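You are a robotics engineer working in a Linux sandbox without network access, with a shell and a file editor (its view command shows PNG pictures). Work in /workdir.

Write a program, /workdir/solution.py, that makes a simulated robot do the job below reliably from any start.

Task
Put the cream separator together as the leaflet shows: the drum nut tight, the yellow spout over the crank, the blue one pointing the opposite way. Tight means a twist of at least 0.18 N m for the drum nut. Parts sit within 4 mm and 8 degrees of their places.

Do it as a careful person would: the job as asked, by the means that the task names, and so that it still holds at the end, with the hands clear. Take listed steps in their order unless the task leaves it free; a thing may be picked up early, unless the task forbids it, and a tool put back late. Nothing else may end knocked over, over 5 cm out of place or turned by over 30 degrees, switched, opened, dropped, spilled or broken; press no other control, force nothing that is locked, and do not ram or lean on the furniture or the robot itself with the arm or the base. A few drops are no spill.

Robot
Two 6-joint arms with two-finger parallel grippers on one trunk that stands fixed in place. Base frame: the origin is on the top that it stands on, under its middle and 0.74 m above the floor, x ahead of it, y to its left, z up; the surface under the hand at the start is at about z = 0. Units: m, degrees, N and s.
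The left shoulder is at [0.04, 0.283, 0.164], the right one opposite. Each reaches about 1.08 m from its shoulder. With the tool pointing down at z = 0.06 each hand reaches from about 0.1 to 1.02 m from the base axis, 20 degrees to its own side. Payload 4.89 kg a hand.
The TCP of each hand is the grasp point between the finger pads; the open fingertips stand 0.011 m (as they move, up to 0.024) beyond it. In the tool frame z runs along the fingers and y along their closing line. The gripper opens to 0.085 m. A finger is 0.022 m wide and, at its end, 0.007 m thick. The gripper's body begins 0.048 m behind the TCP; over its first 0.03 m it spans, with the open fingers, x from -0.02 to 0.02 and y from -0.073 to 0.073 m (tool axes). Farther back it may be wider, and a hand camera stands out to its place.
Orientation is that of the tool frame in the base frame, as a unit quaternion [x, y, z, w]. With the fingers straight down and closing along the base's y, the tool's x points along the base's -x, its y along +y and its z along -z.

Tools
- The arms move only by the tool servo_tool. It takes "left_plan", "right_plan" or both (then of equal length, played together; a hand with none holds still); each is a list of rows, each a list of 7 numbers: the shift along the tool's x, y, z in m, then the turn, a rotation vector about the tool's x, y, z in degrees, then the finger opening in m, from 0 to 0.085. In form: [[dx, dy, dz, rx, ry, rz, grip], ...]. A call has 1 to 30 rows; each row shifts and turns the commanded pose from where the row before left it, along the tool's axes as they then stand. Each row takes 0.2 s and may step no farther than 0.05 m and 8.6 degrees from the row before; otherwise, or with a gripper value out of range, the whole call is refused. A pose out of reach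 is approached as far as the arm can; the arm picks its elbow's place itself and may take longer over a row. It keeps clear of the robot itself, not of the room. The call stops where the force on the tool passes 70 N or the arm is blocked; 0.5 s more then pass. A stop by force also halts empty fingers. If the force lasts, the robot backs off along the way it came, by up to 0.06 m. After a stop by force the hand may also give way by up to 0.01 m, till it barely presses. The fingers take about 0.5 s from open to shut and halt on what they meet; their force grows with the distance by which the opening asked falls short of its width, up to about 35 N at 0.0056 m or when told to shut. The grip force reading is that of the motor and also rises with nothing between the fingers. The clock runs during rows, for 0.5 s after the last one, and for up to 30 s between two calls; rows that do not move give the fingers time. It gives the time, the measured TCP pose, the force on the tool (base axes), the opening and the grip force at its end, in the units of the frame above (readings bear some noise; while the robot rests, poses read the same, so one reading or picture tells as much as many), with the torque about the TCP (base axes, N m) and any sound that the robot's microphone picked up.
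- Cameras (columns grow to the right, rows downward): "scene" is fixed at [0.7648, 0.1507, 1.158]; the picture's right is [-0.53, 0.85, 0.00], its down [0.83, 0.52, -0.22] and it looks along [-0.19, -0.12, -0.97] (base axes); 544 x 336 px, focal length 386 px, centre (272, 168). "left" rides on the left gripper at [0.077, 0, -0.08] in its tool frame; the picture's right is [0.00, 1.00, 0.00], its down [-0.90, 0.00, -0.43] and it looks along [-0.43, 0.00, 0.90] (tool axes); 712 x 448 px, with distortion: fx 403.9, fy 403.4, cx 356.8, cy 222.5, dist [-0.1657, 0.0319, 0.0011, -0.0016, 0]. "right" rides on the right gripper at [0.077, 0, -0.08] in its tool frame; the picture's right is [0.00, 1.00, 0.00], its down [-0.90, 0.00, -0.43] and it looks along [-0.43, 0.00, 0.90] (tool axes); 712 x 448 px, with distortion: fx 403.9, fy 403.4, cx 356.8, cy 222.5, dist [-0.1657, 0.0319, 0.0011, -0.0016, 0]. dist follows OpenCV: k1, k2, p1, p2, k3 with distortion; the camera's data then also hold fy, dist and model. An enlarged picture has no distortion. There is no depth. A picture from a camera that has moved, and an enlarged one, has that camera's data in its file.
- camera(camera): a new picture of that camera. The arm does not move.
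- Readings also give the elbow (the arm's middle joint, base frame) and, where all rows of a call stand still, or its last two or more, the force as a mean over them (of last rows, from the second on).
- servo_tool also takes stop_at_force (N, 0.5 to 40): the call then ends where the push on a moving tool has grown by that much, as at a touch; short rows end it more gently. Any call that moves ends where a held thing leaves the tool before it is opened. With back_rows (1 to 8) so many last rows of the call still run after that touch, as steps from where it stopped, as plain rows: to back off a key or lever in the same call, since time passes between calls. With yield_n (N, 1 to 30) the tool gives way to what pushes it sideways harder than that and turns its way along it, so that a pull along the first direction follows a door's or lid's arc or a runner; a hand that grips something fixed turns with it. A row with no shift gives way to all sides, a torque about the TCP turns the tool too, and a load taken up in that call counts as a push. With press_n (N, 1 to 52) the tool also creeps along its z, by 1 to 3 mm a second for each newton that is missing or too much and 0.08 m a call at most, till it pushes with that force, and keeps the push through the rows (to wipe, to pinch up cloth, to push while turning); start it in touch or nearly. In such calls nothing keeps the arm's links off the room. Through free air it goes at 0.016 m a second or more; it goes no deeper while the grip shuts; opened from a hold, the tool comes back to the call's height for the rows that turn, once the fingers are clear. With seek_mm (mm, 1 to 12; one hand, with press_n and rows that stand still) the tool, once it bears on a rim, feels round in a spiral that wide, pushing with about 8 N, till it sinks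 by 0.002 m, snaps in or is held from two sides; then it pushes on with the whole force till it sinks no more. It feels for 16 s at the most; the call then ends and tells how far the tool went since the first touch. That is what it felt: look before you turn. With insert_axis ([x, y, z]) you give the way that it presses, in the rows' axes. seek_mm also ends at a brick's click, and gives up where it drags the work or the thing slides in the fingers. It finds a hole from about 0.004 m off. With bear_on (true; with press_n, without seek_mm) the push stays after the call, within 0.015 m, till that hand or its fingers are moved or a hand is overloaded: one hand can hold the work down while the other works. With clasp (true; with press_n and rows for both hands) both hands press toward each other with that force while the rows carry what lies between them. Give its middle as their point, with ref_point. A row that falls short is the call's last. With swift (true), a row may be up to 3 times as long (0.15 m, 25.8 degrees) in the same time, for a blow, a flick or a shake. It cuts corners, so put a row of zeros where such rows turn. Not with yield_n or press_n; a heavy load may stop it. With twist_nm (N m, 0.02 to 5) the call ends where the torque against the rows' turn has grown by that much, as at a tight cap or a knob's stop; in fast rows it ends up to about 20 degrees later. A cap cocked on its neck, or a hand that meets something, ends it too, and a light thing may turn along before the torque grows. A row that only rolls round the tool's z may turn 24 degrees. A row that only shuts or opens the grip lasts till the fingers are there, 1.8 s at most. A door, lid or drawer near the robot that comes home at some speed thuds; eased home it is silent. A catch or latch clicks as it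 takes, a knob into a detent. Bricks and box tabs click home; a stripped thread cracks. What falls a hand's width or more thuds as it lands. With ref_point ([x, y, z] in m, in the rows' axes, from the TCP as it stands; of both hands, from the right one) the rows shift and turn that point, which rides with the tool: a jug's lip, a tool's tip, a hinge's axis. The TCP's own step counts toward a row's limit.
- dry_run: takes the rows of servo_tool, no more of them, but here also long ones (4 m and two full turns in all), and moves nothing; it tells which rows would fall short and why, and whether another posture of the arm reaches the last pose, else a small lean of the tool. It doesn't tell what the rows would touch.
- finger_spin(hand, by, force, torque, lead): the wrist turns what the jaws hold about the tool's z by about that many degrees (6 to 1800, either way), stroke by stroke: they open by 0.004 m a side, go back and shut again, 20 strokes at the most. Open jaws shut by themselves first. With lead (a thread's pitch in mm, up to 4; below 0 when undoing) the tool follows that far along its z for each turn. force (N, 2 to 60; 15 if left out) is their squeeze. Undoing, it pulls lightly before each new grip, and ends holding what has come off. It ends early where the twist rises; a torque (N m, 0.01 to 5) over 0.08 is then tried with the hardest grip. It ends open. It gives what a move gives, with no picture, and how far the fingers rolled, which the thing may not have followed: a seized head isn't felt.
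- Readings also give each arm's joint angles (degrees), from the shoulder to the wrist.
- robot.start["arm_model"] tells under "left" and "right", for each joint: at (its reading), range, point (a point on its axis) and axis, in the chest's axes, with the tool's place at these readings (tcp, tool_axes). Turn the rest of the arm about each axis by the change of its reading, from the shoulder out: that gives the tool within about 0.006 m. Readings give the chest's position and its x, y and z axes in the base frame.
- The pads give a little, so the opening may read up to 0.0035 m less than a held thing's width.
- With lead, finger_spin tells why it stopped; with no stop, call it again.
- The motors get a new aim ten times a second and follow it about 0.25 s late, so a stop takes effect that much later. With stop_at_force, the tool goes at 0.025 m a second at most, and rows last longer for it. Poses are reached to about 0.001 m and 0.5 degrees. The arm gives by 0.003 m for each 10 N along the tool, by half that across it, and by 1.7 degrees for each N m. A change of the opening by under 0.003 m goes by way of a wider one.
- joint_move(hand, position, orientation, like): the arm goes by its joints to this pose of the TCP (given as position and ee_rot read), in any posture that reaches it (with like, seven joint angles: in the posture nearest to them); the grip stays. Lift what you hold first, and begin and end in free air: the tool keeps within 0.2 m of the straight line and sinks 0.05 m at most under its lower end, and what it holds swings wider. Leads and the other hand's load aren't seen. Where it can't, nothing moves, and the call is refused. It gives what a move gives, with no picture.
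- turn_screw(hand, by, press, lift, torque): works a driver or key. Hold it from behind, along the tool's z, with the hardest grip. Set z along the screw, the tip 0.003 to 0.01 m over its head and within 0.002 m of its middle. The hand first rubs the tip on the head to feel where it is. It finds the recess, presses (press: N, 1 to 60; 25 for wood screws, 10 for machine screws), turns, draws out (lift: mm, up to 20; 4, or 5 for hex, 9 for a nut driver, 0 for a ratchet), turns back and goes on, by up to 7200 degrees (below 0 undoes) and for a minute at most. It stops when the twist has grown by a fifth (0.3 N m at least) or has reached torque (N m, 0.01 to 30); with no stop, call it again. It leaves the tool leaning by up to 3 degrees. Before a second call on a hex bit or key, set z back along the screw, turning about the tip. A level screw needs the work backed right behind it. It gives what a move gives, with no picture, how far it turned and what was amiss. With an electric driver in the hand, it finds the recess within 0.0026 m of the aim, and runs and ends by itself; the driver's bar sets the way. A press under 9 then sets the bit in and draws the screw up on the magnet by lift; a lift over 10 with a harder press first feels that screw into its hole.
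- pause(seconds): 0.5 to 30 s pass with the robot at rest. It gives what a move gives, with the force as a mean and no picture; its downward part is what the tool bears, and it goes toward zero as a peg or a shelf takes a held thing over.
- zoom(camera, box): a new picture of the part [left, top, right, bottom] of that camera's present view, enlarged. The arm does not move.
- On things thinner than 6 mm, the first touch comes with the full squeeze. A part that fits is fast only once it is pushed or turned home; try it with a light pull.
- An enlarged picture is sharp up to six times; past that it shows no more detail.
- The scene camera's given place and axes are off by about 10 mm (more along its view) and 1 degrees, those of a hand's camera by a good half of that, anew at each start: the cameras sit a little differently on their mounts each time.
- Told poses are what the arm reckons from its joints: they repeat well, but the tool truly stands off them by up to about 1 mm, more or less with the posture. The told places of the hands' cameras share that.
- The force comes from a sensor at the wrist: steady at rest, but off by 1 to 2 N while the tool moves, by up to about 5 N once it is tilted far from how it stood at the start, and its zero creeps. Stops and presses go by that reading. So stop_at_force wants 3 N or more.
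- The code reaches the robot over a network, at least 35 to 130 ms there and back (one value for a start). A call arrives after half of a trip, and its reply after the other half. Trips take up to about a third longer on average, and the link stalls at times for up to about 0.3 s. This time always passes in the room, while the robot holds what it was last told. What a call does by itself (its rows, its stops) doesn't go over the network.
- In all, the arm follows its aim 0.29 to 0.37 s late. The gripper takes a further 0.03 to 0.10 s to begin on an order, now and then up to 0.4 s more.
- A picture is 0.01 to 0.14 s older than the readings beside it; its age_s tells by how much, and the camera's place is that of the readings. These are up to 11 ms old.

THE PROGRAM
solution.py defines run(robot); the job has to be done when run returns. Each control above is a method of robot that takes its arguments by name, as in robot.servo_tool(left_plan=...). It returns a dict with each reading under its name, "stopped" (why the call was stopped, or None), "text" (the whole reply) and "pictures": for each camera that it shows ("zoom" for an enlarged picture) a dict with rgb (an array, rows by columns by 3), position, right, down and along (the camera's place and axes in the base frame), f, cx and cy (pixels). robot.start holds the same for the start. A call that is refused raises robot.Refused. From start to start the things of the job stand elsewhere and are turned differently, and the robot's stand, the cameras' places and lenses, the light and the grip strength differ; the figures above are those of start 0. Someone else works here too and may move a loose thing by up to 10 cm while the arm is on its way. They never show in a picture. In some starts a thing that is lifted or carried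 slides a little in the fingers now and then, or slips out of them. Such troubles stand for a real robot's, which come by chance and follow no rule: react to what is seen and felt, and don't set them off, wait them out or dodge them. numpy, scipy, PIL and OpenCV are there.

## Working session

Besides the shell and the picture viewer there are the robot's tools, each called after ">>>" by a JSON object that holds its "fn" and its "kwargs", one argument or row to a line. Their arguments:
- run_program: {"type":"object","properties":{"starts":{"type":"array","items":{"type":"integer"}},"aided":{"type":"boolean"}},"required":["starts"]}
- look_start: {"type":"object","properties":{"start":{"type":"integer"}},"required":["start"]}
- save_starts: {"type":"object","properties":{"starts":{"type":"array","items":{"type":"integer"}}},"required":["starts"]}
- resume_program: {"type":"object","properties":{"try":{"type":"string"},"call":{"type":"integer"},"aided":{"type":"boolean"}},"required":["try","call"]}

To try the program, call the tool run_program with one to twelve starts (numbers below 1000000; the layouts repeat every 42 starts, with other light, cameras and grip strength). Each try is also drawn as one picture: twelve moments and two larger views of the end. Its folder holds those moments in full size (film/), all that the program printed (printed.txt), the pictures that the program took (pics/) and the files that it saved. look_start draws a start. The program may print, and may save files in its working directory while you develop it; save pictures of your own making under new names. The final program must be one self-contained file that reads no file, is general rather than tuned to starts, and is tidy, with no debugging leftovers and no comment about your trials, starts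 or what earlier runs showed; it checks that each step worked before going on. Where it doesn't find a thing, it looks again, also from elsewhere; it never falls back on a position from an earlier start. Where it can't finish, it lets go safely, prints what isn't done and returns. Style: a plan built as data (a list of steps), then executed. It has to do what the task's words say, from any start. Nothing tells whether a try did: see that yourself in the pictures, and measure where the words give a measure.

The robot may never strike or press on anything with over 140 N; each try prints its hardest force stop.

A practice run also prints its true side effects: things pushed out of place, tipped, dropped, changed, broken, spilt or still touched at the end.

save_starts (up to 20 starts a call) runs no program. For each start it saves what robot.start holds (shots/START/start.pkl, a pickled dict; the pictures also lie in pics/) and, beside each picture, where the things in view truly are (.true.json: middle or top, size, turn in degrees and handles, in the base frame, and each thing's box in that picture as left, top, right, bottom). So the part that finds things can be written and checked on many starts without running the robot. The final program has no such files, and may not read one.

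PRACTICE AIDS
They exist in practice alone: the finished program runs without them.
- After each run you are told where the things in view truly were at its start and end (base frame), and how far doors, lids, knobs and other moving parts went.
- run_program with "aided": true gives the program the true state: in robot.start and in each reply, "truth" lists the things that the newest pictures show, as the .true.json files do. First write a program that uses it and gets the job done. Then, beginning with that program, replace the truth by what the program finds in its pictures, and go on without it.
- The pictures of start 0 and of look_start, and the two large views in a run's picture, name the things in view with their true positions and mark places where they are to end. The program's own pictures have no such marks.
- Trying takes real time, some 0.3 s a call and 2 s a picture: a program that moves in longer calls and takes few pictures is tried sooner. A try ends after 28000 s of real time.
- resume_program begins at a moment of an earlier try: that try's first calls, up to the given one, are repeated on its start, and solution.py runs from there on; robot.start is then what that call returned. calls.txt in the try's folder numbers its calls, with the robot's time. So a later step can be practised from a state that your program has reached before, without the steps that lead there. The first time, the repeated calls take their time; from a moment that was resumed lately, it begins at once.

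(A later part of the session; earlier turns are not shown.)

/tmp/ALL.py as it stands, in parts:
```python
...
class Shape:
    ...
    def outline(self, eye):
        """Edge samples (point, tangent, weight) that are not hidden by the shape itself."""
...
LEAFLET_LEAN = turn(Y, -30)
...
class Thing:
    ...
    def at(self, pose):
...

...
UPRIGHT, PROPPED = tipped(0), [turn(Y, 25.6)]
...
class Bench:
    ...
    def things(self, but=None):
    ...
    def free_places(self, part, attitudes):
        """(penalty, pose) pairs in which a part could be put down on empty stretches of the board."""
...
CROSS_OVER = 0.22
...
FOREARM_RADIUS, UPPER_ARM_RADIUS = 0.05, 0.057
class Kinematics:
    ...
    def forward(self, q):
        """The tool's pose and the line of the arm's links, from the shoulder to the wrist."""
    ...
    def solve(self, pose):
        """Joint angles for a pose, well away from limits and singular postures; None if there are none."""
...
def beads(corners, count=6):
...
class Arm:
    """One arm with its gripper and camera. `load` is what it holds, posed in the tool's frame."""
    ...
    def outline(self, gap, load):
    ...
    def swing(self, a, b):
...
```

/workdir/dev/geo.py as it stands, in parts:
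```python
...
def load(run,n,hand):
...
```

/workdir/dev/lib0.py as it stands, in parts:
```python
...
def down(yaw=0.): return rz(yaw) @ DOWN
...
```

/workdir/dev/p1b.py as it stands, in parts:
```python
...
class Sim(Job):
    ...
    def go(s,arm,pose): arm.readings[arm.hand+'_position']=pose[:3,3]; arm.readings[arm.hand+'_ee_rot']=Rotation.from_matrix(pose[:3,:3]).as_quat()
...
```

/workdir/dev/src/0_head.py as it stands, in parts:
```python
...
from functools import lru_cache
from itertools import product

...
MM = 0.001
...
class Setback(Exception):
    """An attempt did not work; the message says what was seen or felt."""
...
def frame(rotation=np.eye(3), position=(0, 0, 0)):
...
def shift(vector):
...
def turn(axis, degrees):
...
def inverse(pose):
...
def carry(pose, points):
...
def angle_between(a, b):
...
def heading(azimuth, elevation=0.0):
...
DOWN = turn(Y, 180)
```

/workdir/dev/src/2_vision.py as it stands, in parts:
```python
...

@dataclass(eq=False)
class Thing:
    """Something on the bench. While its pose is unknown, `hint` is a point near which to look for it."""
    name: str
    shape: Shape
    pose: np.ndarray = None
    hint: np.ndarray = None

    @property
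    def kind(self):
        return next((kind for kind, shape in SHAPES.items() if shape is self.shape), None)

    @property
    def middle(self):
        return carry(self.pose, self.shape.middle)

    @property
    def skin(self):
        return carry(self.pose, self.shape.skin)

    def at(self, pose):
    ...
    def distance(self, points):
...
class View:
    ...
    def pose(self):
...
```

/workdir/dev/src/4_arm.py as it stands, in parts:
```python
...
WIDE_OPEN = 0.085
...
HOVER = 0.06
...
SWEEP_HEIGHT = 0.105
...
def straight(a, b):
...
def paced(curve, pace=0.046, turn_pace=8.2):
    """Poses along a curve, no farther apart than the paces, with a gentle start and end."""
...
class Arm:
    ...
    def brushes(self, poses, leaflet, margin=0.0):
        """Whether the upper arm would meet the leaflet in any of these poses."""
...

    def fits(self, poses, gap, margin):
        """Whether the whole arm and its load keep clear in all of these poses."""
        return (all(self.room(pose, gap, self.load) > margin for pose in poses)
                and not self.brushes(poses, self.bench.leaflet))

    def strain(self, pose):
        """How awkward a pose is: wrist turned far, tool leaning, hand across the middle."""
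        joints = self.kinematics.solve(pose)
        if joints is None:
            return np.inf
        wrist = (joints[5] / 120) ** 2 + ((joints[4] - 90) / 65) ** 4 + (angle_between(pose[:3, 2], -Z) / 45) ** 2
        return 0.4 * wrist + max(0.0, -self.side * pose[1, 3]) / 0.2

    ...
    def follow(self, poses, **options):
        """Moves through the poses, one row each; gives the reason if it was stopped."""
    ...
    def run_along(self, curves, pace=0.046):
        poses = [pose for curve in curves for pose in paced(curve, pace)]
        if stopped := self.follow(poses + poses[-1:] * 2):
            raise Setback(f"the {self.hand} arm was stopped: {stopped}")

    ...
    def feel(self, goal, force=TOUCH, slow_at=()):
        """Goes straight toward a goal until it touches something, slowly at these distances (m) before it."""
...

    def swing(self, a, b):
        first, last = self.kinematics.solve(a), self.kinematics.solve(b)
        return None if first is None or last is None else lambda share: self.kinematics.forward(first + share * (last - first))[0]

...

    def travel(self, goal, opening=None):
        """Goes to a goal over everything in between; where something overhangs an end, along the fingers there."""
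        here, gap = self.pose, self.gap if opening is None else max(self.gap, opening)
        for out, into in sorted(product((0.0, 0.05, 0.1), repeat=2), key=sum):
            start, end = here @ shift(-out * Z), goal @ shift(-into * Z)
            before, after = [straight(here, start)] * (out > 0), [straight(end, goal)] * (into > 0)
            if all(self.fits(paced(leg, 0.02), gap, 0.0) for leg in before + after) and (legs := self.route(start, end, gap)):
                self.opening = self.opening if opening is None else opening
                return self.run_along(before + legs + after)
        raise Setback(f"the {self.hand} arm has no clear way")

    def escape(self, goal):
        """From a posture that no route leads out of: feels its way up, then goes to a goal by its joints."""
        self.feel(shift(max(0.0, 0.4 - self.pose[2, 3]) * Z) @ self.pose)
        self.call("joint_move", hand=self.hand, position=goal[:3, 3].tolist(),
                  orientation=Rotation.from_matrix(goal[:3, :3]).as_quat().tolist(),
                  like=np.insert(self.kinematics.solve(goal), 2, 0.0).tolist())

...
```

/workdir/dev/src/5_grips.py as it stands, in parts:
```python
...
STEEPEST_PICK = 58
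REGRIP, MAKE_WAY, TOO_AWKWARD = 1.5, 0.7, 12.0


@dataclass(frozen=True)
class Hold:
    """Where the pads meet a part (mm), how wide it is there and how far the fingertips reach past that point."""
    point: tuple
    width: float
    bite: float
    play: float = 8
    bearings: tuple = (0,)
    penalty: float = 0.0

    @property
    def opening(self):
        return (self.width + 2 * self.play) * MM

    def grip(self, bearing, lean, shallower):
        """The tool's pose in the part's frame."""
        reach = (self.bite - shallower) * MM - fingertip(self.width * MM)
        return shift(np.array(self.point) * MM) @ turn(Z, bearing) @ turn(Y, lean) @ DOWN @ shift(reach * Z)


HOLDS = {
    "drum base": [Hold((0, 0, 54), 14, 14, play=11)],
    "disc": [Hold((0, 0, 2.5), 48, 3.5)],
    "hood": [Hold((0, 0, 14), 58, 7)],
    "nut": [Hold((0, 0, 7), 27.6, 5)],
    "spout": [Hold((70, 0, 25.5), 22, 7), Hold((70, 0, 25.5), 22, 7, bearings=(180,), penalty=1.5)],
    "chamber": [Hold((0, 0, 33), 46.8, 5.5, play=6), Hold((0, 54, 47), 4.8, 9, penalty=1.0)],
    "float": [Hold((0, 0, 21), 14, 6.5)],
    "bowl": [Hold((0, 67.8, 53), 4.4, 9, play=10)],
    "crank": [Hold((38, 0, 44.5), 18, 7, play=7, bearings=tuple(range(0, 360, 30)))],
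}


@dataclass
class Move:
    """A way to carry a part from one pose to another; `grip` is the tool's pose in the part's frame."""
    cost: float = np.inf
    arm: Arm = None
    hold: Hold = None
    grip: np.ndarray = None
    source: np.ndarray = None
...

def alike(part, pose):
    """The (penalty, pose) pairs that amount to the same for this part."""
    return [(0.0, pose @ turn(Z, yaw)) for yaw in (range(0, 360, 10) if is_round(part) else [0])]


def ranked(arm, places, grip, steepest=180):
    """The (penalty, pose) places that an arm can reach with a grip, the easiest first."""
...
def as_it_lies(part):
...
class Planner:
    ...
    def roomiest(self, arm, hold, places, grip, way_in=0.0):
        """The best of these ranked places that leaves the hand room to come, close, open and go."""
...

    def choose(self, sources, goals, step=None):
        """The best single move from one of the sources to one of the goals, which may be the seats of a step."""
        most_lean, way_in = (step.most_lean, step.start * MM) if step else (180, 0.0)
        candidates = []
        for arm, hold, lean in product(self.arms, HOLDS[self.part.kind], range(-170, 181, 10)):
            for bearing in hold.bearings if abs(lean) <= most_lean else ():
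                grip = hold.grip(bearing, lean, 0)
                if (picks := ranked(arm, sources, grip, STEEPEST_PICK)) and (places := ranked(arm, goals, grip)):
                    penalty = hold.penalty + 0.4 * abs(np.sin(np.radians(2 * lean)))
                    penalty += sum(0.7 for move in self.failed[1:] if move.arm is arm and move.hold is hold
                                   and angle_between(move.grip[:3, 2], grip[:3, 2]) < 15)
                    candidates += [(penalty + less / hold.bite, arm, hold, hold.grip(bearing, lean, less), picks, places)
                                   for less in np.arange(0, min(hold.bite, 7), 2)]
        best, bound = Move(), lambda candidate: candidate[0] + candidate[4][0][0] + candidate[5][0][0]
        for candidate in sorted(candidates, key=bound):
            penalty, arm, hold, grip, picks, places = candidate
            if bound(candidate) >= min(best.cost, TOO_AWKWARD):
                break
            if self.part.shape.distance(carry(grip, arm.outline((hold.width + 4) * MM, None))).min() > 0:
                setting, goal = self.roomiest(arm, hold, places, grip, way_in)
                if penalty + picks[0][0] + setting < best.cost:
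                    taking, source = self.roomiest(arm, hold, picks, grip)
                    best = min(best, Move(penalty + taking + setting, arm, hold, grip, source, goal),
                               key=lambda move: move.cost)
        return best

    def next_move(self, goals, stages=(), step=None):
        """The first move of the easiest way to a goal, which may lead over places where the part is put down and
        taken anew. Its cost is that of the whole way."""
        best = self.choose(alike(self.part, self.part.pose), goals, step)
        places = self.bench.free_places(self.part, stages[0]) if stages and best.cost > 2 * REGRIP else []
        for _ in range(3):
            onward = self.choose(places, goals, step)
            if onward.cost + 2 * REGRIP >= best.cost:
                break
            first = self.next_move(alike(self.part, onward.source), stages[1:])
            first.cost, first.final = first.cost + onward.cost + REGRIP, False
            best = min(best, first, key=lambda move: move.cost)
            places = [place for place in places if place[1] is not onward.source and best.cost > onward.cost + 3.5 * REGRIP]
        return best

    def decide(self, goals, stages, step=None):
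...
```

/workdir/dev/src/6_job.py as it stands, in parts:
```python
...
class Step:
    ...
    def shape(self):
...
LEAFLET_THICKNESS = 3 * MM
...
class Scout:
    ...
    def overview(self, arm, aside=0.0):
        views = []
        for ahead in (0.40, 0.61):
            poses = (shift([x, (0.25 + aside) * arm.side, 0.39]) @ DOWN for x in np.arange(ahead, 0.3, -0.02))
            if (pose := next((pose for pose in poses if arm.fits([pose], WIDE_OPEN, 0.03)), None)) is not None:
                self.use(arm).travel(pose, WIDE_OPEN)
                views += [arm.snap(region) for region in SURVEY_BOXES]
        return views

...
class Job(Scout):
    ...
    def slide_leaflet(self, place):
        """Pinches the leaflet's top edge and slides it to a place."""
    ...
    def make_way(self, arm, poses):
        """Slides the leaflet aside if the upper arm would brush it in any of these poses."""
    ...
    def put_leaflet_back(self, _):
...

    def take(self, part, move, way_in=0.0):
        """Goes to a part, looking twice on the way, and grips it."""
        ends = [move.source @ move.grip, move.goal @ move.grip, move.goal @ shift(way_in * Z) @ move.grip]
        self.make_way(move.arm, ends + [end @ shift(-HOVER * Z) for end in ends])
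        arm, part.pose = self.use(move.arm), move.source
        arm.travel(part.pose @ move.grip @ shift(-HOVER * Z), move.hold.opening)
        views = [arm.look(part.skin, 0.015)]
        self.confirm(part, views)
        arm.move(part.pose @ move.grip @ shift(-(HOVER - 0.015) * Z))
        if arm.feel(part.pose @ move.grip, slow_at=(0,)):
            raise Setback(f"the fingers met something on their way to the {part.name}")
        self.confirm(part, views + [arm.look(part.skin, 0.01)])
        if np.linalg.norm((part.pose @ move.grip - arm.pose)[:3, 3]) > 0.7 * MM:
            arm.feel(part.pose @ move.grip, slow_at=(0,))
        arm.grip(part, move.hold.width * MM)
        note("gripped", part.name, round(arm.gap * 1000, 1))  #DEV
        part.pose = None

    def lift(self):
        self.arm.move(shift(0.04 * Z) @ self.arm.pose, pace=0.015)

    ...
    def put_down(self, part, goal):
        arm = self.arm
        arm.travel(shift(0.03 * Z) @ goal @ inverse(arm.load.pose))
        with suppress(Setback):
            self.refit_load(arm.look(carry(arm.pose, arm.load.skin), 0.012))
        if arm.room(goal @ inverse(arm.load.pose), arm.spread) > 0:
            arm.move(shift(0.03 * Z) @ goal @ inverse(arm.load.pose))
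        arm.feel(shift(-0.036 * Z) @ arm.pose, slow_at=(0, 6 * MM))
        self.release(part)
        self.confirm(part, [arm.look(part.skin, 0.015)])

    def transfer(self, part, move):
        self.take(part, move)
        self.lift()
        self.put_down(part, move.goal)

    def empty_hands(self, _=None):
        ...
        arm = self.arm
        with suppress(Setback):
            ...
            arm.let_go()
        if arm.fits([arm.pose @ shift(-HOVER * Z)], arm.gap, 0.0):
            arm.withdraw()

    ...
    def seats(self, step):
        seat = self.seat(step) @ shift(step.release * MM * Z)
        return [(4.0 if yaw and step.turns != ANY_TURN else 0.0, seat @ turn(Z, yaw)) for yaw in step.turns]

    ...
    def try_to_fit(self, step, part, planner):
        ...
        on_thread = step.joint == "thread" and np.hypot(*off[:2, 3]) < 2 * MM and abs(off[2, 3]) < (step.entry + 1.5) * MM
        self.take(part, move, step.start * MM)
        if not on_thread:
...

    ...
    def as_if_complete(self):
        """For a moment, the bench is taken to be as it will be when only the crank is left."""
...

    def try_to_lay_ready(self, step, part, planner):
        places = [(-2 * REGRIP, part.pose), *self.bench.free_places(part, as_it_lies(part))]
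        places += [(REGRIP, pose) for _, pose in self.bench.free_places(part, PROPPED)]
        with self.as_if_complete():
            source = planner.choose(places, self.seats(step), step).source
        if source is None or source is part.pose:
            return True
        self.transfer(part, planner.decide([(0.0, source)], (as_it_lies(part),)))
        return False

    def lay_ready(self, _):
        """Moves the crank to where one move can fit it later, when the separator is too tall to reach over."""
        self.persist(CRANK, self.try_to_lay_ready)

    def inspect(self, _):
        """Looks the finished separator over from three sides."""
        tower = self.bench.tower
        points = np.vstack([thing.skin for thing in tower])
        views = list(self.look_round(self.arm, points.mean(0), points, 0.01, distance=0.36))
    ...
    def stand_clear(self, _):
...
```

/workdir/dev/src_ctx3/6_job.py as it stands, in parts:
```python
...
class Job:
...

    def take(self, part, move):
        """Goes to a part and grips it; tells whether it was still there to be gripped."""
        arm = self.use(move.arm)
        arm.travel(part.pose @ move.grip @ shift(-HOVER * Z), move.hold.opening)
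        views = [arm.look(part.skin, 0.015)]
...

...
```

```bash
cd /workdir; cat dev/p1b.py; echo ------; cat dev/p1.py | head -60; echo -----; cat dev/p3.py; cat dev/ld.py
```

```text
# offline: whole plan on true layouts (planner + routes, no pictures)
exec(open('/workdir/dev/p1.py').read().split("if __name__")[0])
class Sim(Job):
    def slide_leaflet(s,place): s.o+=' LEAF(%.2f,%.2f)'%tuple(place[:2,3]); s.bench.leaflet.pose=place
    def go(s,arm,pose): arm.readings[arm.hand+'_position']=pose[:3,3]; arm.readings[arm.hand+'_ee_rot']=Rotation.from_matrix(pose[:3,:3]).as_quat()
    def take(s,part,move,way_in=0.):
        ends = [move.source @ move.grip, move.goal @ move.grip, move.goal @ shift(way_in * Z) @ move.grip]
        s.make_way(move.arm, ends + [end @ shift(-HOVER * Z) for end in ends])
        arm=s.use(move.arm); part.pose=move.source; arm.travel(part.pose@move.grip@shift(-HOVER*Z),move.hold.opening); s.go(arm,part.pose@move.grip)
        arm.readings[arm.hand+'_finger_gap']=move.hold.width*MM; arm.load=part.at(inverse(move.grip)); part.pose=None; arm.spread=move.hold.opening
        if move.cost>2 or not move.final or part.kind=='crank': s.o+=' %s%s:%s%.1f d%s'%('' if move.final else '>',part.name.split()[0],arm.hand[0],move.cost,move.grip[:3,2].round(1))+(' up%.1f z%.1f'%(move.goal[2,0],move.goal[2,2]) if part.kind=='crank' else '')
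    def put_down(s,part,goal):
        s.arm.travel(shift(.03*Z)@goal@inverse(s.arm.load.pose)); s.go(s.arm,goal@inverse(s.arm.load.pose)); s.release(part)
    def insert(s,step,spin):
        s.arm.travel(s.tool_at(s.seat(step)@spin,step.start)); s.go(s.arm,s.tool_at(s.seat(step)@spin,step.release))
    def tighten(s,part): s.release(part); s.nut_tight=True
    def check_seat(s,step,part): part.pose=part.pose@shift(-step.release*MM*Z)
    def empty_hands(s,_=None): raise RuntimeError('setback')
def run_along(a,curves,pace=0): job.go(a,curves[-1](1)); a.readings[a.hand+'_finger_gap']=a.opening if not a.load else a.gap
Arm.run_along=run_along
def sf(a,o): a.opening=o; a.readings[a.hand+'_finger_gap']=o
Arm.set_fingers=sf
def esc(a,goal): job.o+=' ESCAPE'; job.go(a,goal)
Arm.escape=esc
Job=Sim
for arg in sys.argv[1:]:
    st=int(arg.split(':')[0]); job=setup(st); job.o=''; t0=time.time(); job.leaflet_home=job.bench.leaflet.pose
    if ':' in arg:
        job.stand.pose=shift(job.stand.pose[:3,3])@turn(Z,float(arg.split(':')[1]))
        for t in job.bench.tower: t.pose=job.stand.pose
    job.stand_clear(0)
    try:
        for step in PLAN[1:-1]: getattr(job,step.action)(step)
        job.stand_clear(0)
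    except Exception as e: job.o+=' FAIL %s %r'%(step,e)
    print(arg,'yaw %.0f'%np.degrees(np.arctan2(*job.stand.pose[1::-1,0])),job.o,'%.0fs'%(time.time()-t0),flush=True)
------
# offline planner test on the true layouts
exec(open('/workdir/dev/ld.py').read())
import json
names={'drum base':'drum base','cone disc':'disc','drum hood':'hood','skim milk spout':'blue spout','cream spout':'yellow spout','float chamber':'chamber','milk float':'float','separator milk bowl':'bowl','separator crank':'crank','drum nut':'nut'}
class Fake:
    def __init__(s,st): s.start=pickle.load(open(f'/workdir/shots/{st}/start.pkl','rb'))
def truth(st):
    T={}
    for f in glob.glob(f'/workdir/shots/{st}/pics/*.true.json')+glob.glob(f'/workdir/shots/{st+42}/pics/*.true.json'):
        d=json.load(open(f)); d=d if isinstance(d,list) else d['things']
        for t in d: T.setdefault(t['name']+(' %.2f'%t['centre'][1] if t['name']=='cone disc' else ''),t)
    return T
def setup(st):
    job=Job(Fake(st)); T=truth(st); b=job.bench
    P=lambda t,z,y=0: shift([*t['centre'][:2],z])@turn(Z,t['yaw']+y)
    b.board.pose=P(T['separator board'],0,-90)
    lf=T.get('cream separator leaflet') or dict(centre=[b.board.pose[0,3]-.33,0],yaw=90)
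    b.leaflet.pose=P(lf,0,-90)@shift([.0965,0,0])
    job.stand.pose=P(T['separator stand'],.014); b.tower=[job.stand]+[Thing(k,SHAPES[k],job.stand.pose) for k in('spindle','shaft')]
    n=0
    for t in T.values():
        if t['name'] not in names: continue
        nm=names[t['name']]
        if nm=='disc': n+=1; nm='disc %d'%n
        if nm not in job.parts: continue
        p=job.parts[nm]; c=np.array(t['centre']); R=turn(Z,t['yaw'])
        if nm=='crank': R=R@turn(X,90)
        elif t['tilt']>3:
            g=[x for x in b.rests(p,c,UPRIGHT) if tilt_of(x.pose)>3]
            g=min(g,key=lambda x:abs(tilt_of(x.pose)-t['tilt'])+np.linalg.norm(x.middle-c)*300); p.pose=g.pose; continue
        R[:3,3]=c-carry(R,p.shape.middle); p.pose=R
        if p.kind=='disc': b.fixtures.append(Thing('peg',PEG,shift([*c[:2],.014])))
    return job
if __name__=='__main__':
  for st in map(int,sys.argv[1:]):
    job=setup(st); o=''; t0=time.time()
    for step in PLAN:
        if step.on=='board':
            p=job.parts['crank']; m=next_move(job.arms,job.bench,p,job.handy_places(p),())
            if m.arm: o+=' EARLY:%s%.1f b%.0f %s'%(m.arm.hand[0],m.cost,m.arm.brush(m.arm.kinematics.solve(m.source@m.grip))*1000,m.goal[:2,3]); p.pose=m.goal
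            else: o+=' EARLY NONE'
            continue
        p=job.parts[step.part]
        for k in range(5):
            m=next_move(job.arms,job.bench,p,job.seats(step),stages_for(p),step.most_lean,[])
            if not m.arm: o+=' %s:NONE'%p.name; p.pose=job.seat(step); break
            q=m.arm.kinematics.solve(m.goal@m.grip); q0=m.arm.kinematics.solve(m.source@m.grip)
            if m.cost>3 or not m.final or p.kind=='crank': o+=' %s%s:%s%.1f l%.0f b%.0f/%.0f'%('' if m.final else '>',p.name.split()[0],m.arm.hand[0],m.cost,angle_between(m.grip[:3,2],-Z),m.arm.brush(q0)*1000,m.arm.brush(q)*1000)
            p.pose=m.goal
            if m.final:
                if p.kind=='crank': o+=' up%.0f dir%s close%s %s'%(m.goal[2,0],m.grip[:3,2].round(1),m.grip[:3,1].round(1),q.round())
                p.pose=m.goal@shift([0,0,-step.release*MM]); break
        job.bench.loose.remove(p); job.bench.tower.append(p)
    print(st,'yaw %.0f'%np.degrees(np.arctan2(*job.stand.pose[1::-1,0])),o,'%.0fs'%(time.time()-t0),flush=True)
-----
# crank options with the complete tower, for many stand yaws
exec(open('/workdir/dev/p1.py').read().split("if __name__")[0])
step=Step("crank", "crank", "shaft", (53, 0, 58.2), 80, 17.5, attitude=(90, 180), turns=(0,), most_lean=180)
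for st in map(int,sys.argv[1:]):
  for psi in (90,80,65,0,25,-25,180,155,-155):
    job=setup(st); b=job.bench; b.leaflet.pose=b.place_for_leaflet(); t0=time.time()
    job.stand.pose=shift(job.stand.pose[:3,3])@turn(Z,psi)
    for t in b.tower: t.pose=job.stand.pose
    for s in PLAN[:-1]:
        if s.on!='board':
            p=job.parts[s.part]; p.pose=job.seat(s); b.loose.remove(p); b.tower.append(p)
    p=job.parts['crank']; pl=Planner(job.arms,b,p); o=''
    for nm,att in (('flat',as_it_lies(p)),('prop',PROPPED)):
        R=[]; x=b.leaflet.pose[0,3]
        for ly in (0,.09,-.09):
            b.leaflet.pose=shift([x,ly,0]); m=pl.choose(b.free_places(p,att),job.seats(step),step); R.append((m.cost+abs(ly)*10,ly,m))
            if m.cost<4: break
        _,ly,m=min(R,key=lambda r:r[0]); o+=' L%.2f'%ly if ly else ''
        o+=' | %s '%nm+('-' if not m.arm else '%s %.1f at%s y%.0f d%s c%s'%(m.arm.hand[0],m.cost,m.source[:2,3],np.degrees(np.arctan2(m.source[1,0],m.source[0,0])),m.grip[:3,2].round(1),m.grip[:3,1].round(1)))
    print(st,psi,o,'%.0fs'%(time.time()-t0),flush=True)
# loads the sources into this namespace + dev helpers
import glob,pickle,sys,time
exec(compile('\n'.join(open(f).read() for f in sorted(glob.glob('/workdir/dev/src/*.py'))),'ALL','exec'))
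open('/tmp/ALL.py','w').write('\n'.join(open(f).read() for f in sorted(glob.glob('/workdir/dev/src/*.py'))))
np.set_printoptions(precision=2,suppress=True,linewidth=200)
def load_views(run,cams=None):
    L=pickle.load(open(f'/workdir/runs/{run}/log.pkl','rb')); cams=cams or {h:Camera() for h in HANDS}; last={}; V=[]; T={}
    for i,(n,k,r) in enumerate(L):
        if 'left_position' in r: last=r
        if n=='zoom' and k['camera'] in HANDS:
            p=dict(r['pictures']['zoom']); p['rgb']=cv2.imdecode(p['png'],1); h=k['camera']
            v=View(p,cams[h],last[h+'_position'],last[h+'_finger_gap']); v.hand=h; v.call=i; v.truth=r.get('truth'); V.append(v)
        for t in r.get('truth') or []:
            T.setdefault(t['name']+(' %.2f'%t['centre'][1] if t['name']=='cone disc' else ''),t)
    return V,cams,T,L
def overlay(v,things,others=(),gam=.6,scale=1):
    im=((v.rgb[:,:,::-1]/255.)**gam*255).astype(np.uint8)
    if scale!=1: im=cv2.resize(im,None,fx=scale,fy=scale)
    for t in things:
        _,px,_,_=v.sight(t,[*things,*others])
        for u in (px+.5)*scale-.5: cv2.circle(im,(int(round(u[0]*8)),int(round(u[1]*8))),7,(255,0,255) if 'stand' in t.name else (0,255,0),-1,cv2.LINE_AA,3)
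    return im
def sheet(ims,cols,out='/tmp/a.png',scale=1.):
    h,w=ims[0].shape[:2]; ims=[cv2.resize(i,(int(w*scale),int(h*scale)),interpolation=cv2.INTER_AREA) for i in ims]
    while len(ims)%cols: ims.append(ims[0]*0)
    cv2.imwrite(out,np.vstack([np.hstack(ims[i:i+cols]) for i in range(0,len(ims),cols)]))
def desc(T): return '%s tilt %.1f yaw %.1f'%((T[:3,3]*1000).round(1),tilt_of(T),np.degrees(np.arctan2(T[1,0],T[0,0])))
def note(*a): pass
```

```bash
cd /workdir; cat > /tmp/dbg.py <<'E'
src=open('/workdir/dev/p1b.py').read()
pre,post=src.split("for arg in sys.argv[1:]:")
exec(pre)
_t=Arm.travel
def why(a,pose,gap):
    j=a.kinematics.solve(pose)
    if j is None: return 'unreach'
    if a.side*pose[1,3]<-CROSS_OVER: return 'cross'
    fore=beads([*a.kinematics.forward(j)[1][2:],carry(pose,-0.125*Z)]); pts=carry(pose,a.outline(gap,a.load))
    r=[(t.distance(pts).min(),'hand-'+t.name) for t in [a.bench.board]+a.bench.things()]+[(t.distance(fore).min()-FOREARM_RADIUS,'fore-'+t.name) for t in [a.bench.board]+a.bench.things()]+[(pts[:,2].min(),'hand-table'),(fore[:,2].min()-FOREARM_RADIUS,'fore-table')]
    r.append((a.bench.leaflet.distance(beads(a.kinematics.forward(j)[1][:2],24)).min()-UPPER_ARM_RADIUS,'upper'))
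    m=min(r); return '%s %.0f'%(m[1],m[0]*1000)
def travel(a,goal,opening=None):
    try: return _t(a,goal,opening)
    except Setback:
        here=a.pose; gap=a.gap if opening is None else max(a.gap,opening)
        print('NOWAY',a.hand,a.load and a.load.name,'from',here[:3,3],here[:3,2],a.kinematics.solve(here),'to',goal[:3,3],goal[:3,2],a.kinematics.solve(goal))
        for nm,p in(('here',here),('goal',goal)):
            print('  ',nm,'up:',[why(a,shift(h*Z)@p,gap) for h in(0,.03,.06,.1,.15,.2,.3)]); print('  ',nm,'back:',[why(a,p@shift(-h*Z),gap) for h in(.025,.05,.1)])
        for lv in(.25,.35,.45):
            up,over=(shift(max(0,lv-p[2,3])*Z)@p for p in(here,goal)); sw=a.swing(up,over)
            print('   swing',lv,sw and [why(a,sw(s),gap) for s in np.linspace(0,1,7)])
        raise
Arm.travel=travel
exec("for arg in sys.argv[1:]:"+post)
E
export OMP_NUM_THREADS=1; (python3 /tmp/dbg.py 2 7 9 > /tmp/o1 2>&1 &  python3 /tmp/dbg.py 3 1 19 > /tmp/o2 2>&1; wait); cat /tmp/o1 /tmp/o2
```

```text
NOWAY left crank from [0.53 0.21 0.09] [ 0. -0. -1.] [  8.45  12.77 116.79 129.56  90.     9.45] to [0.5  0.16 0.11] [-1.   -0.02 -0.  ] [10.09 59.31 56.5  25.81 78.91 90.  ]
   here up: ['hand-yellow spout 23', 'hand-yellow spout 23', 'hand-yellow spout 26', 'hand-yellow spout 26', 'hand-yellow spout 41', 'hand-bowl 76', 'hand-bowl 104']
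   here back: ['hand-yellow spout 23', 'hand-yellow spout 26', 'hand-yellow spout 26']
   goal up: ['hand-peg 6', 'hand-yellow spout 8', 'hand-yellow spout -1', 'hand-yellow spout -1', 'upper 35', 'hand-bowl 29', 'upper 34']
   goal back: ['hand-peg -1', 'hand-peg 1', 'unreach']
   swing 0.25 ['hand-yellow spout 52', 'hand-yellow spout 33', 'hand-yellow spout 18', 'hand-yellow spout 7', 'hand-yellow spout 8', 'hand-yellow spout 14', 'hand-yellow spout 27']
   swing 0.35 ['hand-bowl 91', 'hand-bowl 67', 'hand-bowl 50', 'hand-bowl 39', 'hand-bowl 32', 'hand-bowl 29', 'hand-bowl 30']
   swing 0.45 None
Setback: the left arm has no clear way.
2 yaw 91  LEAF(0.31,0.00) crank:l0.5 d[-0.  -1.  -0.2] up0.0 z0.0 LEAF(0.31,-0.04) crank:l3.6 d[-0. -1.  0.] up1.0 z0.0 FAIL fit crank RuntimeError('setback') 36s
NOWAY right crank from [ 0.44 -0.28  0.08] [-0.5   0.   -0.87] [  0.32  13.61 113.32  96.93  89.84   0.28] to [0.51 0.11 0.11] [-0.87  0.5  -0.  ] [21.79 66.79 41.23 18.03 38.21 90.  ]
   here up: ['hand-board 40', 'upper 58', 'upper 59', 'upper 60', 'upper 62', 'upper 62', 'upper 62']
   here back: ['upper 57', 'upper 57', 'upper 57']
   goal up: ['upper 11', 'hand-yellow spout 3', 'hand-yellow spout -1', 'hand-yellow spout -1', 'hand-bowl 7', 'hand-bowl 7', 'unreach']
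   goal back: ['upper 13', 'upper 15', 'unreach']
   swing 0.25 ['upper 62', 'upper 58', 'hand-bowl 10', 'hand-bowl -3', 'hand-bowl -2', 'hand-bowl -3', 'hand-bowl 7']
   swing 0.35 None
   swing 0.45 None
Setback: the right arm has no clear way.
7 yaw 90  LEAF(0.30,0.00) LEAF(0.26,0.04) crank:r0.7 d[-0. -1. -0.] up0.0 z0.0 crank:r3.9 d[-0.  -0.9  0.5] up1.0 z0.0 FAIL fit crank RuntimeError('setback') 41s
NOWAY right None from [ 0.45 -0.52  0.4 ] [ 0.  0. -1.] [-33.79 -14.54  94.77  80.23  90.   -33.79] to [ 0.79 -0.34  0.08] [-0.6   0.01 -0.8 ] [-3.97 67.69 21.51 52.6  91.77  7.62]
   here up: ['upper 64', 'upper 64', 'upper 63', 'upper 63', 'upper 62', 'upper 61', 'unreach']
   here back: ['upper 64', 'upper 63', 'upper 63']
   goal up: ['upper 26', 'upper 26', 'unreach', 'unreach', 'unreach', 'unreach', 'unreach']
   goal back: ['unreach', 'unreach', 'unreach']
   swing 0.25 None
   swing 0.35 None
   swing 0.45 None
Setback: the right arm has no clear way.
9 yaw 89  LEAF(0.36,0.00) FAIL fit nut RuntimeError('setback') 4s
NOWAY left None from [0.56 0.12 0.36] [ 0. -0. -1.] [18.1  10.77 76.66 87.43 90.   -2.9 ] to [0.74 0.07 0.09] [-0.5   0.01 -0.87] [15.21 64.79 24.22 59.77 82.95 12.37]
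   here up: ['hand-bowl 45', 'hand-bowl 75', 'hand-bowl 105', 'hand-bowl 145', 'upper 162', 'upper 146', 'unreach']
   here back: ['hand-bowl 70', 'hand-bowl 95', 'hand-bowl 145']
   goal up: ['upper 44', 'upper 44', 'unreach', 'unreach', 'unreach', 'unreach', 'unreach']
   goal back: ['unreach', 'unreach', 'unreach']
   swing 0.25 None
   swing 0.35 None
   swing 0.45 None
Setback: the left arm has no clear way.
3 yaw 89  LEAF(0.37,0.00) LEAF(0.37,-0.08) FAIL fit crank RuntimeError('setback') 27s
NOWAY left None from [0.45 0.52 0.4 ] [ 0.  0. -1.] [-33.82 -14.54  94.76  80.23  90.   -33.82] to [0.28 0.28 0.42] [ 0. -0. -1.] [  1.56 -34.33 102.31  67.98  90.   -88.44]
   here up: ['upper -8', 'upper -9', 'upper -11', 'upper -13', 'upper -17', 'upper -22', 'unreach']
   here back: ['upper -9', 'upper -10', 'upper -13']
   goal up: ['upper 86', 'upper 86', 'upper 86', 'upper 85', 'upper 83', 'upper 78', 'upper 52']
   goal back: ['upper 86', 'upper 86', 'upper 85']
   swing 0.25 ['upper -8', 'upper 10', 'upper 26', 'upper 44', 'upper 60', 'upper 74', 'upper 86']
   swing 0.35 ['upper -8', 'upper 10', 'upper 26', 'upper 44', 'upper 60', 'upper 74', 'upper 86']
   swing 0.45 ['upper -10', 'upper 7', 'upper 25', 'upper 42', 'upper 58', 'upper 74', 'upper 86']
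NOWAY right None from [0.43 0.04 0.22] [ 0.  0. -1.] [ 37.69  13.45  94.17 107.62  90.   -52.31] to [ 0.69 -0.04  0.09] [-0.64 -0.   -0.77] [  17.13   69.1    18.1    48.47   79.09 -166.72]
   here up: ['hand-blue spout 42', 'hand-nut 60', 'hand-nut 76', 'hand-nut 113', 'hand-nut 162', 'upper 179', 'upper 163']
   here back: ['hand-nut 57', 'hand-nut 69', 'hand-nut 113']
   goal up: ['upper 45', 'unreach', 'unreach', 'unreach', 'unreach', 'unreach', 'unreach']
   goal back: ['unreach', 'unreach', 'unreach']
   swing 0.25 None
   swing 0.35 None
   swing 0.45 None
Setback: the right arm has no clear way.
1 yaw -90  LEAF(0.32,0.00) LEAF(0.32,0.08) ESCAPE FAIL lay ready crank RuntimeError('setback') 29s
NOWAY right None from [ 0.45 -0.52  0.4 ] [ 0.  0. -1.] [-33.84 -14.54  94.77  80.22  90.   -33.84] to [ 0.75 -0.45  0.07] [-0.72  0.01 -0.69] [-10.8   69.02  22.21  45.2   97.08   3.21]
   here up: ['upper 39', 'upper 39', 'upper 39', 'upper 39', 'upper 40', 'upper 41', 'unreach']
   here back: ['upper 39', 'upper 39', 'upper 39']
   goal up: ['upper 37', 'upper 37', 'unreach', 'unreach', 'unreach', 'unreach', 'unreach']
   goal back: ['unreach', 'unreach', 'unreach']
   swing 0.25 None
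   swing 0.35 None
   swing 0.45 None
Setback: the right arm has no clear way.
19 yaw 99  LEAF(0.32,0.00) FAIL fit nut RuntimeError('setback') 4s
```

```bash
cd /workdir; python3 - <<'E'
import re
p='dev/src/4_arm.py'; s=open(p).read()
a=s.index("    def swing(self, a, b):"); b=s.index("    def escape(self, goal):")
s=s[:a]+'''    def travel(self, goal, opening=None):
        """Goes to a goal over everything in between, opening the fingers to a new width on the way."""
        gap = self.gap if opening is None else max(self.gap, opening)
        if not (legs := Pathfinder(self, gap, self.load).route(self.pose, goal)):
            raise Setback(f"the {self.hand} arm has no clear way")
        self.opening = self.opening if opening is None else opening
        self.run_along(legs)

'''+s[b:]
a=s.index("    def fits(self, poses, gap, margin):"); b=s.index("    def strain(self, pose):")
s=s[:a]+'''    def fits(self, pose, gap, margin):
        return Pathfinder(self, gap, self.load).clear([pose], margin)

'''+s[b:]
s=s.replace('''        """How awkward a pose is: wrist turned far, tool leaning, hand across the middle."""''','''        """How awkward a pose is: wrist turned far, tool leaning, arm stretched, hand across the middle."""''')
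s=s.replace("return 0.4 * wrist + max(0.0, -self.side * pose[1, 3]) / 0.2","return 0.4 * wrist + (18 / joints[2]) ** 2 + max(0.0, -self.side * pose[1, 3]) / 0.2")
s+='''

@dataclass
class Pathfinder:
    """Finds clear ways for an arm with a certain opening and load; `but` is a thing that won't be in the way."""
    arm: Arm
    gap: float
    load: Thing = None
    but: Thing = None
    mind_leaflet: bool = True

    def room(self, pose):
        return self.arm.room(pose, self.gap, self.load, self.but)

    def clear(self, poses, margin):
        return (all(self.room(pose) > margin for pose in poses)
                and not (self.mind_leaflet and self.arm.brushes(poses, self.arm.bench.leaflet)))

    def margin_at(self, pose):
        return np.clip(self.room(pose) - 2 * MM, -4 * MM, 6 * MM)

    def swing(self, a, b):
        kinematics = self.arm.kinematics
        first, last = kinematics.solve(a), kinematics.solve(b)
        return lambda share: kinematics.forward(first + share * (last - first))[0]

    def ways_out(self, pose, floor, open_margin):
        """Ways from a pose into the open, each as a corner at or beside it and the poses straight above that."""
        margin, outline = self.margin_at(pose), self.arm.outline(self.gap, self.load)
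        directions = [-pose[:3, 2], *(heading(azimuth, 20) for azimuth in range(0, 360, 45))]
        for aside in [0 * Z] + [length * direction for length in (0.05, 0.11) for direction in directions]:
            corner = shift(aside) @ pose
            if self.clear(paced(straight(pose, corner), 0.015), margin):
                column = (shift(rise * Z) @ corner for rise in np.arange(0, 0.6 - corner[2, 3], 0.025))
                column = [above for above in takewhile(lambda above: self.clear([above], margin), column)
                          if carry(above, outline)[:, 2].min() > floor and self.room(above) > open_margin]
                if column:
                    yield corner, column

    def route(self, start, goal):
        """The legs of the lowest clear way to a goal: up, a swing of the joints, down. None if there is none."""
        far = np.linalg.norm((goal - start)[:2, 3]) > 0.05
        floor, margin = (SWEEP_HEIGHT, 0.022) if far else (-1.0, min(self.margin_at(start), self.margin_at(goal)))
        simplest = lambda ways: list(islice(ways, 1))
        highest = lambda ways: sorted(ways, key=lambda way: -way[1][-1][2, 3])[:4]
        for select in (simplest, highest):
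            outs, ins = (select(self.ways_out(pose, floor, margin)) for pose in (start, goal))
            for (first, rise), (last, descent) in product(outs, ins):
                for level in np.arange(min(rise[0][2, 3], descent[0][2, 3]), max(rise[-1][2, 3], descent[-1][2, 3]) + 0.02, 0.04):
                    up, over = (min(column, key=lambda pose: abs(pose[2, 3] - level)) for column in (rise, descent))
                    if self.clear(paced(self.swing(up, over), 0.02, 6), margin):
                        return [straight(start, first), straight(first, up), self.swing(up, over),
                                straight(over, last), straight(last, goal)]
        return None
'''
s=s.replace('''        poses = [pose for curve in curves for pose in paced(curve, pace)]
        if stopped''','''        poses = [pose for curve in curves if not np.allclose(curve(0), curve(1)) for pose in paced(curve, pace)]
        if stopped''')
s=s.replace("self.follow(poses + poses[-1:] * 2):\n            raise Setback(f\"the {self.hand} arm was stopped","self.follow(poses + [curves[-1](1)] * 2):\n            raise Setback(f\"the {self.hand} arm was stopped")
open(p,'w').write(s)
p='dev/src/0_head.py'; s=open(p).read()
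s=s.replace("from itertools import product","from heapq import heappop, heappush\nfrom itertools import islice, product, takewhile")
open(p,'w').write(s)

p='dev/src/5_grips.py'; s=open(p).read()
s=s.replace("REGRIP, MAKE_WAY, TOO_AWKWARD = 1.5, 0.7, 12.0","LIFT = 0.04\nREGRIP, MAKE_WAY, LAST_RESORT = 1.5, 0.7, 10.0")
a=s.index("@dataclass\nclass Move:"); b=s.index("def alike(")
s=s[:a]+'''@dataclass(eq=False)
class Move:
    """A way to carry a part from one pose to another; `grip` is the tool's pose in the part's frame."""
    cost: float = np.inf
    arm: Arm = None
    hold: Hold = None
    grip: np.ndarray = None
    source: np.ndarray = None
    goal: np.ndarray = None
    poses: list = None          # those that the tool goes through
    final: bool = True

    def __lt__(self, other):
        return self.cost < other.cost

    def resembles(self, other):
        return self.arm is other.arm and self.hold is other.hold and angle_between(self.grip[:3, 2], other.grip[:3, 2]) < 15


'''+s[b:]
a=s.index("    def choose(self"); b=s.index("    def next_move(self")
s=s[:a]+'''    def candidates(self, sources, goals, most_lean):
        """Moves that are within reach, costed as if nothing were in the way, each with its ranked sources and goals."""
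        for hold, lean in product(HOLDS[self.part.kind], range(-170, 181, 10)):
            for bearing, arm in product(hold.bearings if abs(lean) <= most_lean else (), self.arms):
                grip = hold.grip(bearing, lean, 0)
                if len(goals) < len(sources) and not ranked(arm, goals, grip):
                    continue
                if (picks := ranked(arm, sources, grip, STEEPEST_PICK)) and (places := ranked(arm, goals, grip)):
                    for less in np.arange(0, min(hold.bite, 7), 2):
                        move = Move(picks[0][0] + places[0][0], arm, hold, hold.grip(bearing, lean, less))
                        move.cost += hold.penalty + 0.4 * abs(np.sin(np.radians(2 * lean))) + less / hold.bite
                        move.cost += 0.7 * sum(map(move.resembles, self.failed[1:]))
                        yield move, picks, places

    def work_out(self, move, picks, places, way_in):
        """Settles a candidate's source, goal and true cost; tells whether there is room at both ends."""
        if self.part.shape.distance(carry(move.grip, move.arm.outline((move.hold.width + 4) * MM, None))).min() <= 0:
            return False
        setting, move.goal = self.roomiest(move.arm, move.hold, places, move.grip, way_in)
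        if setting < np.inf:
            taking, move.source = self.roomiest(move.arm, move.hold, picks, move.grip)
            move.cost += taking - picks[0][0] + setting - places[0][0]
        return move.source is not None

    def rehearse(self, move, way_in):
        """Notes the poses that a move goes through; tells whether there is a way from its one end to the other."""
        ends = [move.source @ move.grip, move.goal @ move.grip]
        finder = Pathfinder(move.arm, move.hold.width * MM, self.part.at(inverse(move.grip)), self.part, mind_leaflet=False)
        arrival = move.goal @ shift(way_in * Z) @ move.grip if way_in else shift(LIFT * Z) @ ends[1]
        legs = finder.route(shift(LIFT * Z) @ ends[0], arrival)
        move.poses = ends + [end @ shift(-HOVER * Z) for end in ends] + [pose for leg in legs or () for pose in paced(leg)]
        return bool(legs)

    def choose(self, sources, goals, step=None):
        """The best single move from one of the sources to one of the goals, which may be the seats of a step."""
        most_lean, way_in = (step.most_lean, step.start * MM) if step else (180, 0.0)
        queue, blocked = sorted(self.candidates(sources, goals, most_lean), key=lambda entry: entry[0]), []
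        while queue:
            move, picks, places = heappop(queue)
            if any(map(move.resembles, blocked)):
                continue
            if move.source is None:
                if self.work_out(move, picks, places, way_in):
                    heappush(queue, (move, picks, places))
            elif self.rehearse(move, way_in):
                return move
            else:
                blocked.append(move)
        return Move()

'''+s[b:]
s=s.replace("best = min(best, first, key=lambda move: move.cost)","best = min(best, first)")
open(p,'w').write(s)

p='dev/src/6_job.py'; s=open(p).read()
s=s.replace("arm.fits([pose], WIDE_OPEN,","arm.fits(pose, WIDE_OPEN,").replace("arm.fits([arm.pose @ shift(-HOVER * Z)], arm.gap, 0.0)","arm.fits(arm.pose @ shift(-HOVER * Z), arm.gap, 0.0)")
s=s.replace('''    def take(self, part, move, way_in=0.0):
        """Goes to a part, looking twice on the way, and grips it."""
        ends = [move.source @ move.grip, move.goal @ move.grip, move.goal @ shift(way_in * Z) @ move.grip]
        self.make_way(move.arm, ends + [end @ shift(-HOVER * Z) for end in ends])
''','''    def take(self, part, move):
        """Goes to a part, looking twice on the way, and grips it."""
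        self.make_way(move.arm, move.poses)
''').replace("self.take(part, move, step.start * MM)","self.take(part, move)")
s=s.replace("self.arm.move(shift(0.04 * Z) @ self.arm.pose, pace=0.015)","self.arm.move(shift(LIFT * Z) @ self.arm.pose, pace=0.015)")
s=s.replace("arm.travel(shift(0.03 * Z) @ goal @ inverse(arm.load.pose))","arm.travel(shift(LIFT * Z) @ goal @ inverse(arm.load.pose))").replace("arm.move(shift(0.03 * Z) @ goal @ inverse(arm.load.pose))","arm.move(shift(LIFT * Z) @ goal @ inverse(arm.load.pose))").replace("arm.feel(shift(-0.036 * Z) @ arm.pose, slow_at=(0, 6 * MM))","arm.feel(shift(-(LIFT + 6 * MM) * Z) @ arm.pose, slow_at=(0, 6 * MM))")
s=s.replace("return [(4.0 if yaw and","return [(LAST_RESORT if yaw and")
a=s.index("    def try_to_lay_ready("); b=s.index("    def lay_ready(")
s=s[:a]+'''    def try_to_lay_ready(self, step, part, planner):
        places = [(-REGRIP, part.pose), *self.bench.free_places(part, as_it_lies(part))]
        places += [(REGRIP, pose) for _, pose in self.bench.free_places(part, PROPPED)]
        for _ in range(6):
            with self.as_if_complete():
                source = planner.choose(places, self.seats(step), step).source
            if source is None or source is part.pose:
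                break
            try:
                move = planner.decide([(0.0, source)], (as_it_lies(part),))
            except Setback:
                places = [place for place in places if place[1] is not source]
                continue
            self.transfer(part, move)
            return move.final
        return True

'''+s[b:]
open(p,'w').write(s)

p='dev/p1b.py'; s=open(p).read()
s=s.replace('''    def slide_leaflet(s,place): s.o+=' LEAF(%.2f,%.2f)'%tuple(place[:2,3]); s.bench.leaflet.pose=place
''','''    def slide_leaflet(s,place):
        s.o+=' LEAF(%.2f,%.2f)'%tuple(place[:2,3]); leaflet=s.bench.leaflet; s.stand_clear(0)
        arm = s.arm = s.arms[int(leaflet.pose[1, 3] + place[1, 3] > 0)]
        grip = LEAFLET_LEAN @ shift([-LEAFLET_THICKNESS / 2, 0.07 * arm.side, 0.299]) @ turn(Z, -90 * arm.side) @ DOWN
        arm.travel(leaflet.pose @ grip @ shift(-HOVER * Z), 0.06); leaflet.pose=place; s.go(arm,place@grip@shift(-HOVER*Z))
        if arm.brushes([arm.pose,place@grip],leaflet): s.o+=' SLIDEBRUSH'
    def inspect(s,_): pass
''')
s=s.replace('''    def take(s,part,move,way_in=0.):
        ends = [move.source @ move.grip, move.goal @ move.grip, move.goal @ shift(way_in * Z) @ move.grip]
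        s.make_way(move.arm, ends + [end @ shift(-HOVER * Z) for end in ends])
''','''    def take(s,part,move):
        s.make_way(move.arm, move.poses)
''')
s=s.replace("        job.stand_clear(0)\n    except","        job.put_leaflet_back(0); job.stand_clear(0)\n    except")
open(p,'w').write(s)
E
cat > dev/all.sh <<'E'
#!/bin/bash
# all.sh script args... : splits args over two processes
export OMP_NUM_THREADS=1 OPENBLAS_NUM_THREADS=1; S=$1; shift; A=(); B=(); i=0
for x in "$@"; do if ((i++%2)); then B+=($x); else A+=($x); fi; done
python3 $S "${A[@]}" >/tmp/o1 2>&1 & python3 $S "${B[@]}" >/tmp/o2 2>&1; wait; cat /tmp/o1 /tmp/o2
E
chmod +x dev/all.sh; time dev/all.sh dev/p1b.py $(seq 0 19)
```

```text
Still running in the background as job /tmp/bash_jobs.1000/6c8f0c70a226 (pid 4029).
```

```bash
cat /tmp/o1 /tmp/o2
```

```text
0 yaw 89  LEAF(0.33,0.00) >crank:l5.0 d[-0. -1. -0.] up0.0 z0.0 crank:l2.5 d[-0.  -0.8 -0.6] up-0.4 z0.9 crank:l2.8 d[-0.3  0.  -0.9] up1.0 z0.0 LEAF(0.31,-0.12) 178s
2 yaw 91  LEAF(0.31,0.00) crank:l0.6 d[-0.  -1.  -0.2] up0.0 z0.0 LEAF(0.31,-0.04) crank:l3.7 d[-0. -1.  0.] up1.0 z0.0 LEAF(0.31,-0.10) 37s
4 yaw -23  LEAF(0.36,0.00) crank:r0.2 d[-0. -1.  0.] up0.0 z0.0 crank:r4.4 d[-0.  -0.6 -0.8] up1.0 z0.0 LEAF(0.35,-0.05) 37s
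6 yaw 90  LEAF(0.30,0.00) LEAF(0.32,-0.08) crank:l3.7 d[-0.  -0.9 -0.5] up-0.4 z0.9 crank:l2.8 d[-0.3  0.  -0.9] up1.0 z0.0 LEAF(0.29,0.00) 40s
8 yaw -2  LEAF(0.31,0.00) LEAF(0.32,0.04) crank:r4.1 d[-0.  -0.9 -0.3] up1.0 z0.0 LEAF(0.28,-0.10) 33s
10 yaw -5  LEAF(0.35,0.00) LEAF(0.35,0.04) crank:r4.2 d[-0.  -0.9 -0.3] up1.0 z0.0 LEAF(0.34,-0.04) 32s
12 yaw 90  LEAF(0.36,0.00) >crank:l4.7 d[-0.  -1.  -0.2] up0.0 z0.0 crank:l2.5 d[-0.  -0.6 -0.8] up-0.4 z0.9 crank:l2.8 d[-0.3  0.  -0.9] up1.0 z0.0 LEAF(0.34,0.00) 203s
1 yaw -90  LEAF(0.32,0.00) LEAF(0.32,0.08) crank:r4.0 d[-0.  -0.8 -0.6] up-0.4 z0.9 crank:r2.3 d[-0.2  0.  -1. ] up1.0 z0.0 LEAF(0.31,-0.14) 41s
3 yaw 89  LEAF(0.37,0.00) LEAF(0.37,-0.08) crank:l3.2 d[-0.  -0.9 -0.5] up-0.4 z0.9 crank:l2.3 d[-0.2  0.  -1. ] up1.0 z0.0 LEAF(0.34,0.10) 38s
5 yaw -9  LEAF(0.32,0.00) >crank:l4.2 d[-0. -1.  0.] up0.0 z0.0 crank:l2.2 d[-0.  -0.6 -0.8] up-0.4 z0.9 crank:l3.7 d[ 0.   0.8 -0.6] up1.0 z0.0 LEAF(0.29,0.05) 97s
7 yaw 90  LEAF(0.30,0.00) LEAF(0.26,0.04) LEAF(0.33,-0.04) >crank:l7.3 d[-0.  -1.  -0.2] up0.0 z0.0 crank:l2.9 d[-0.  -0.6 -0.8] up-0.4 z0.9 crank:l2.7 d[-0.3  0.  -0.9] up1.0 z0.0 LEAF(0.31,-0.14) 180s
9 yaw 89  LEAF(0.36,0.00) >crank:l5.0 d[-0. -1. -0.] up0.0 z0.0 crank:l2.7 d[-0.  -0.8 -0.6] up-0.4 z0.9 crank:l2.6 d[-0.3  0.  -0.9] up1.0 z0.0 LEAF(0.34,-0.10) 54s
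11 yaw 92  LEAF(0.31,0.00) LEAF(0.31,-0.08) crank:l3.4 d[-0.  -0.8 -0.6] up-0.4 z0.9 LEAF(0.31,0.00) crank:l2.8 d[-0.3  0.  -0.9] up1.0 z0.0 LEAF(0.31,-0.03) 89s
13 yaw 6  LEAF(0.36,0.00) crank:r3.1 d[-0.  -1.  -0.2] up1.0 z0.0 LEAF(0.35,-0.12) 25s
```

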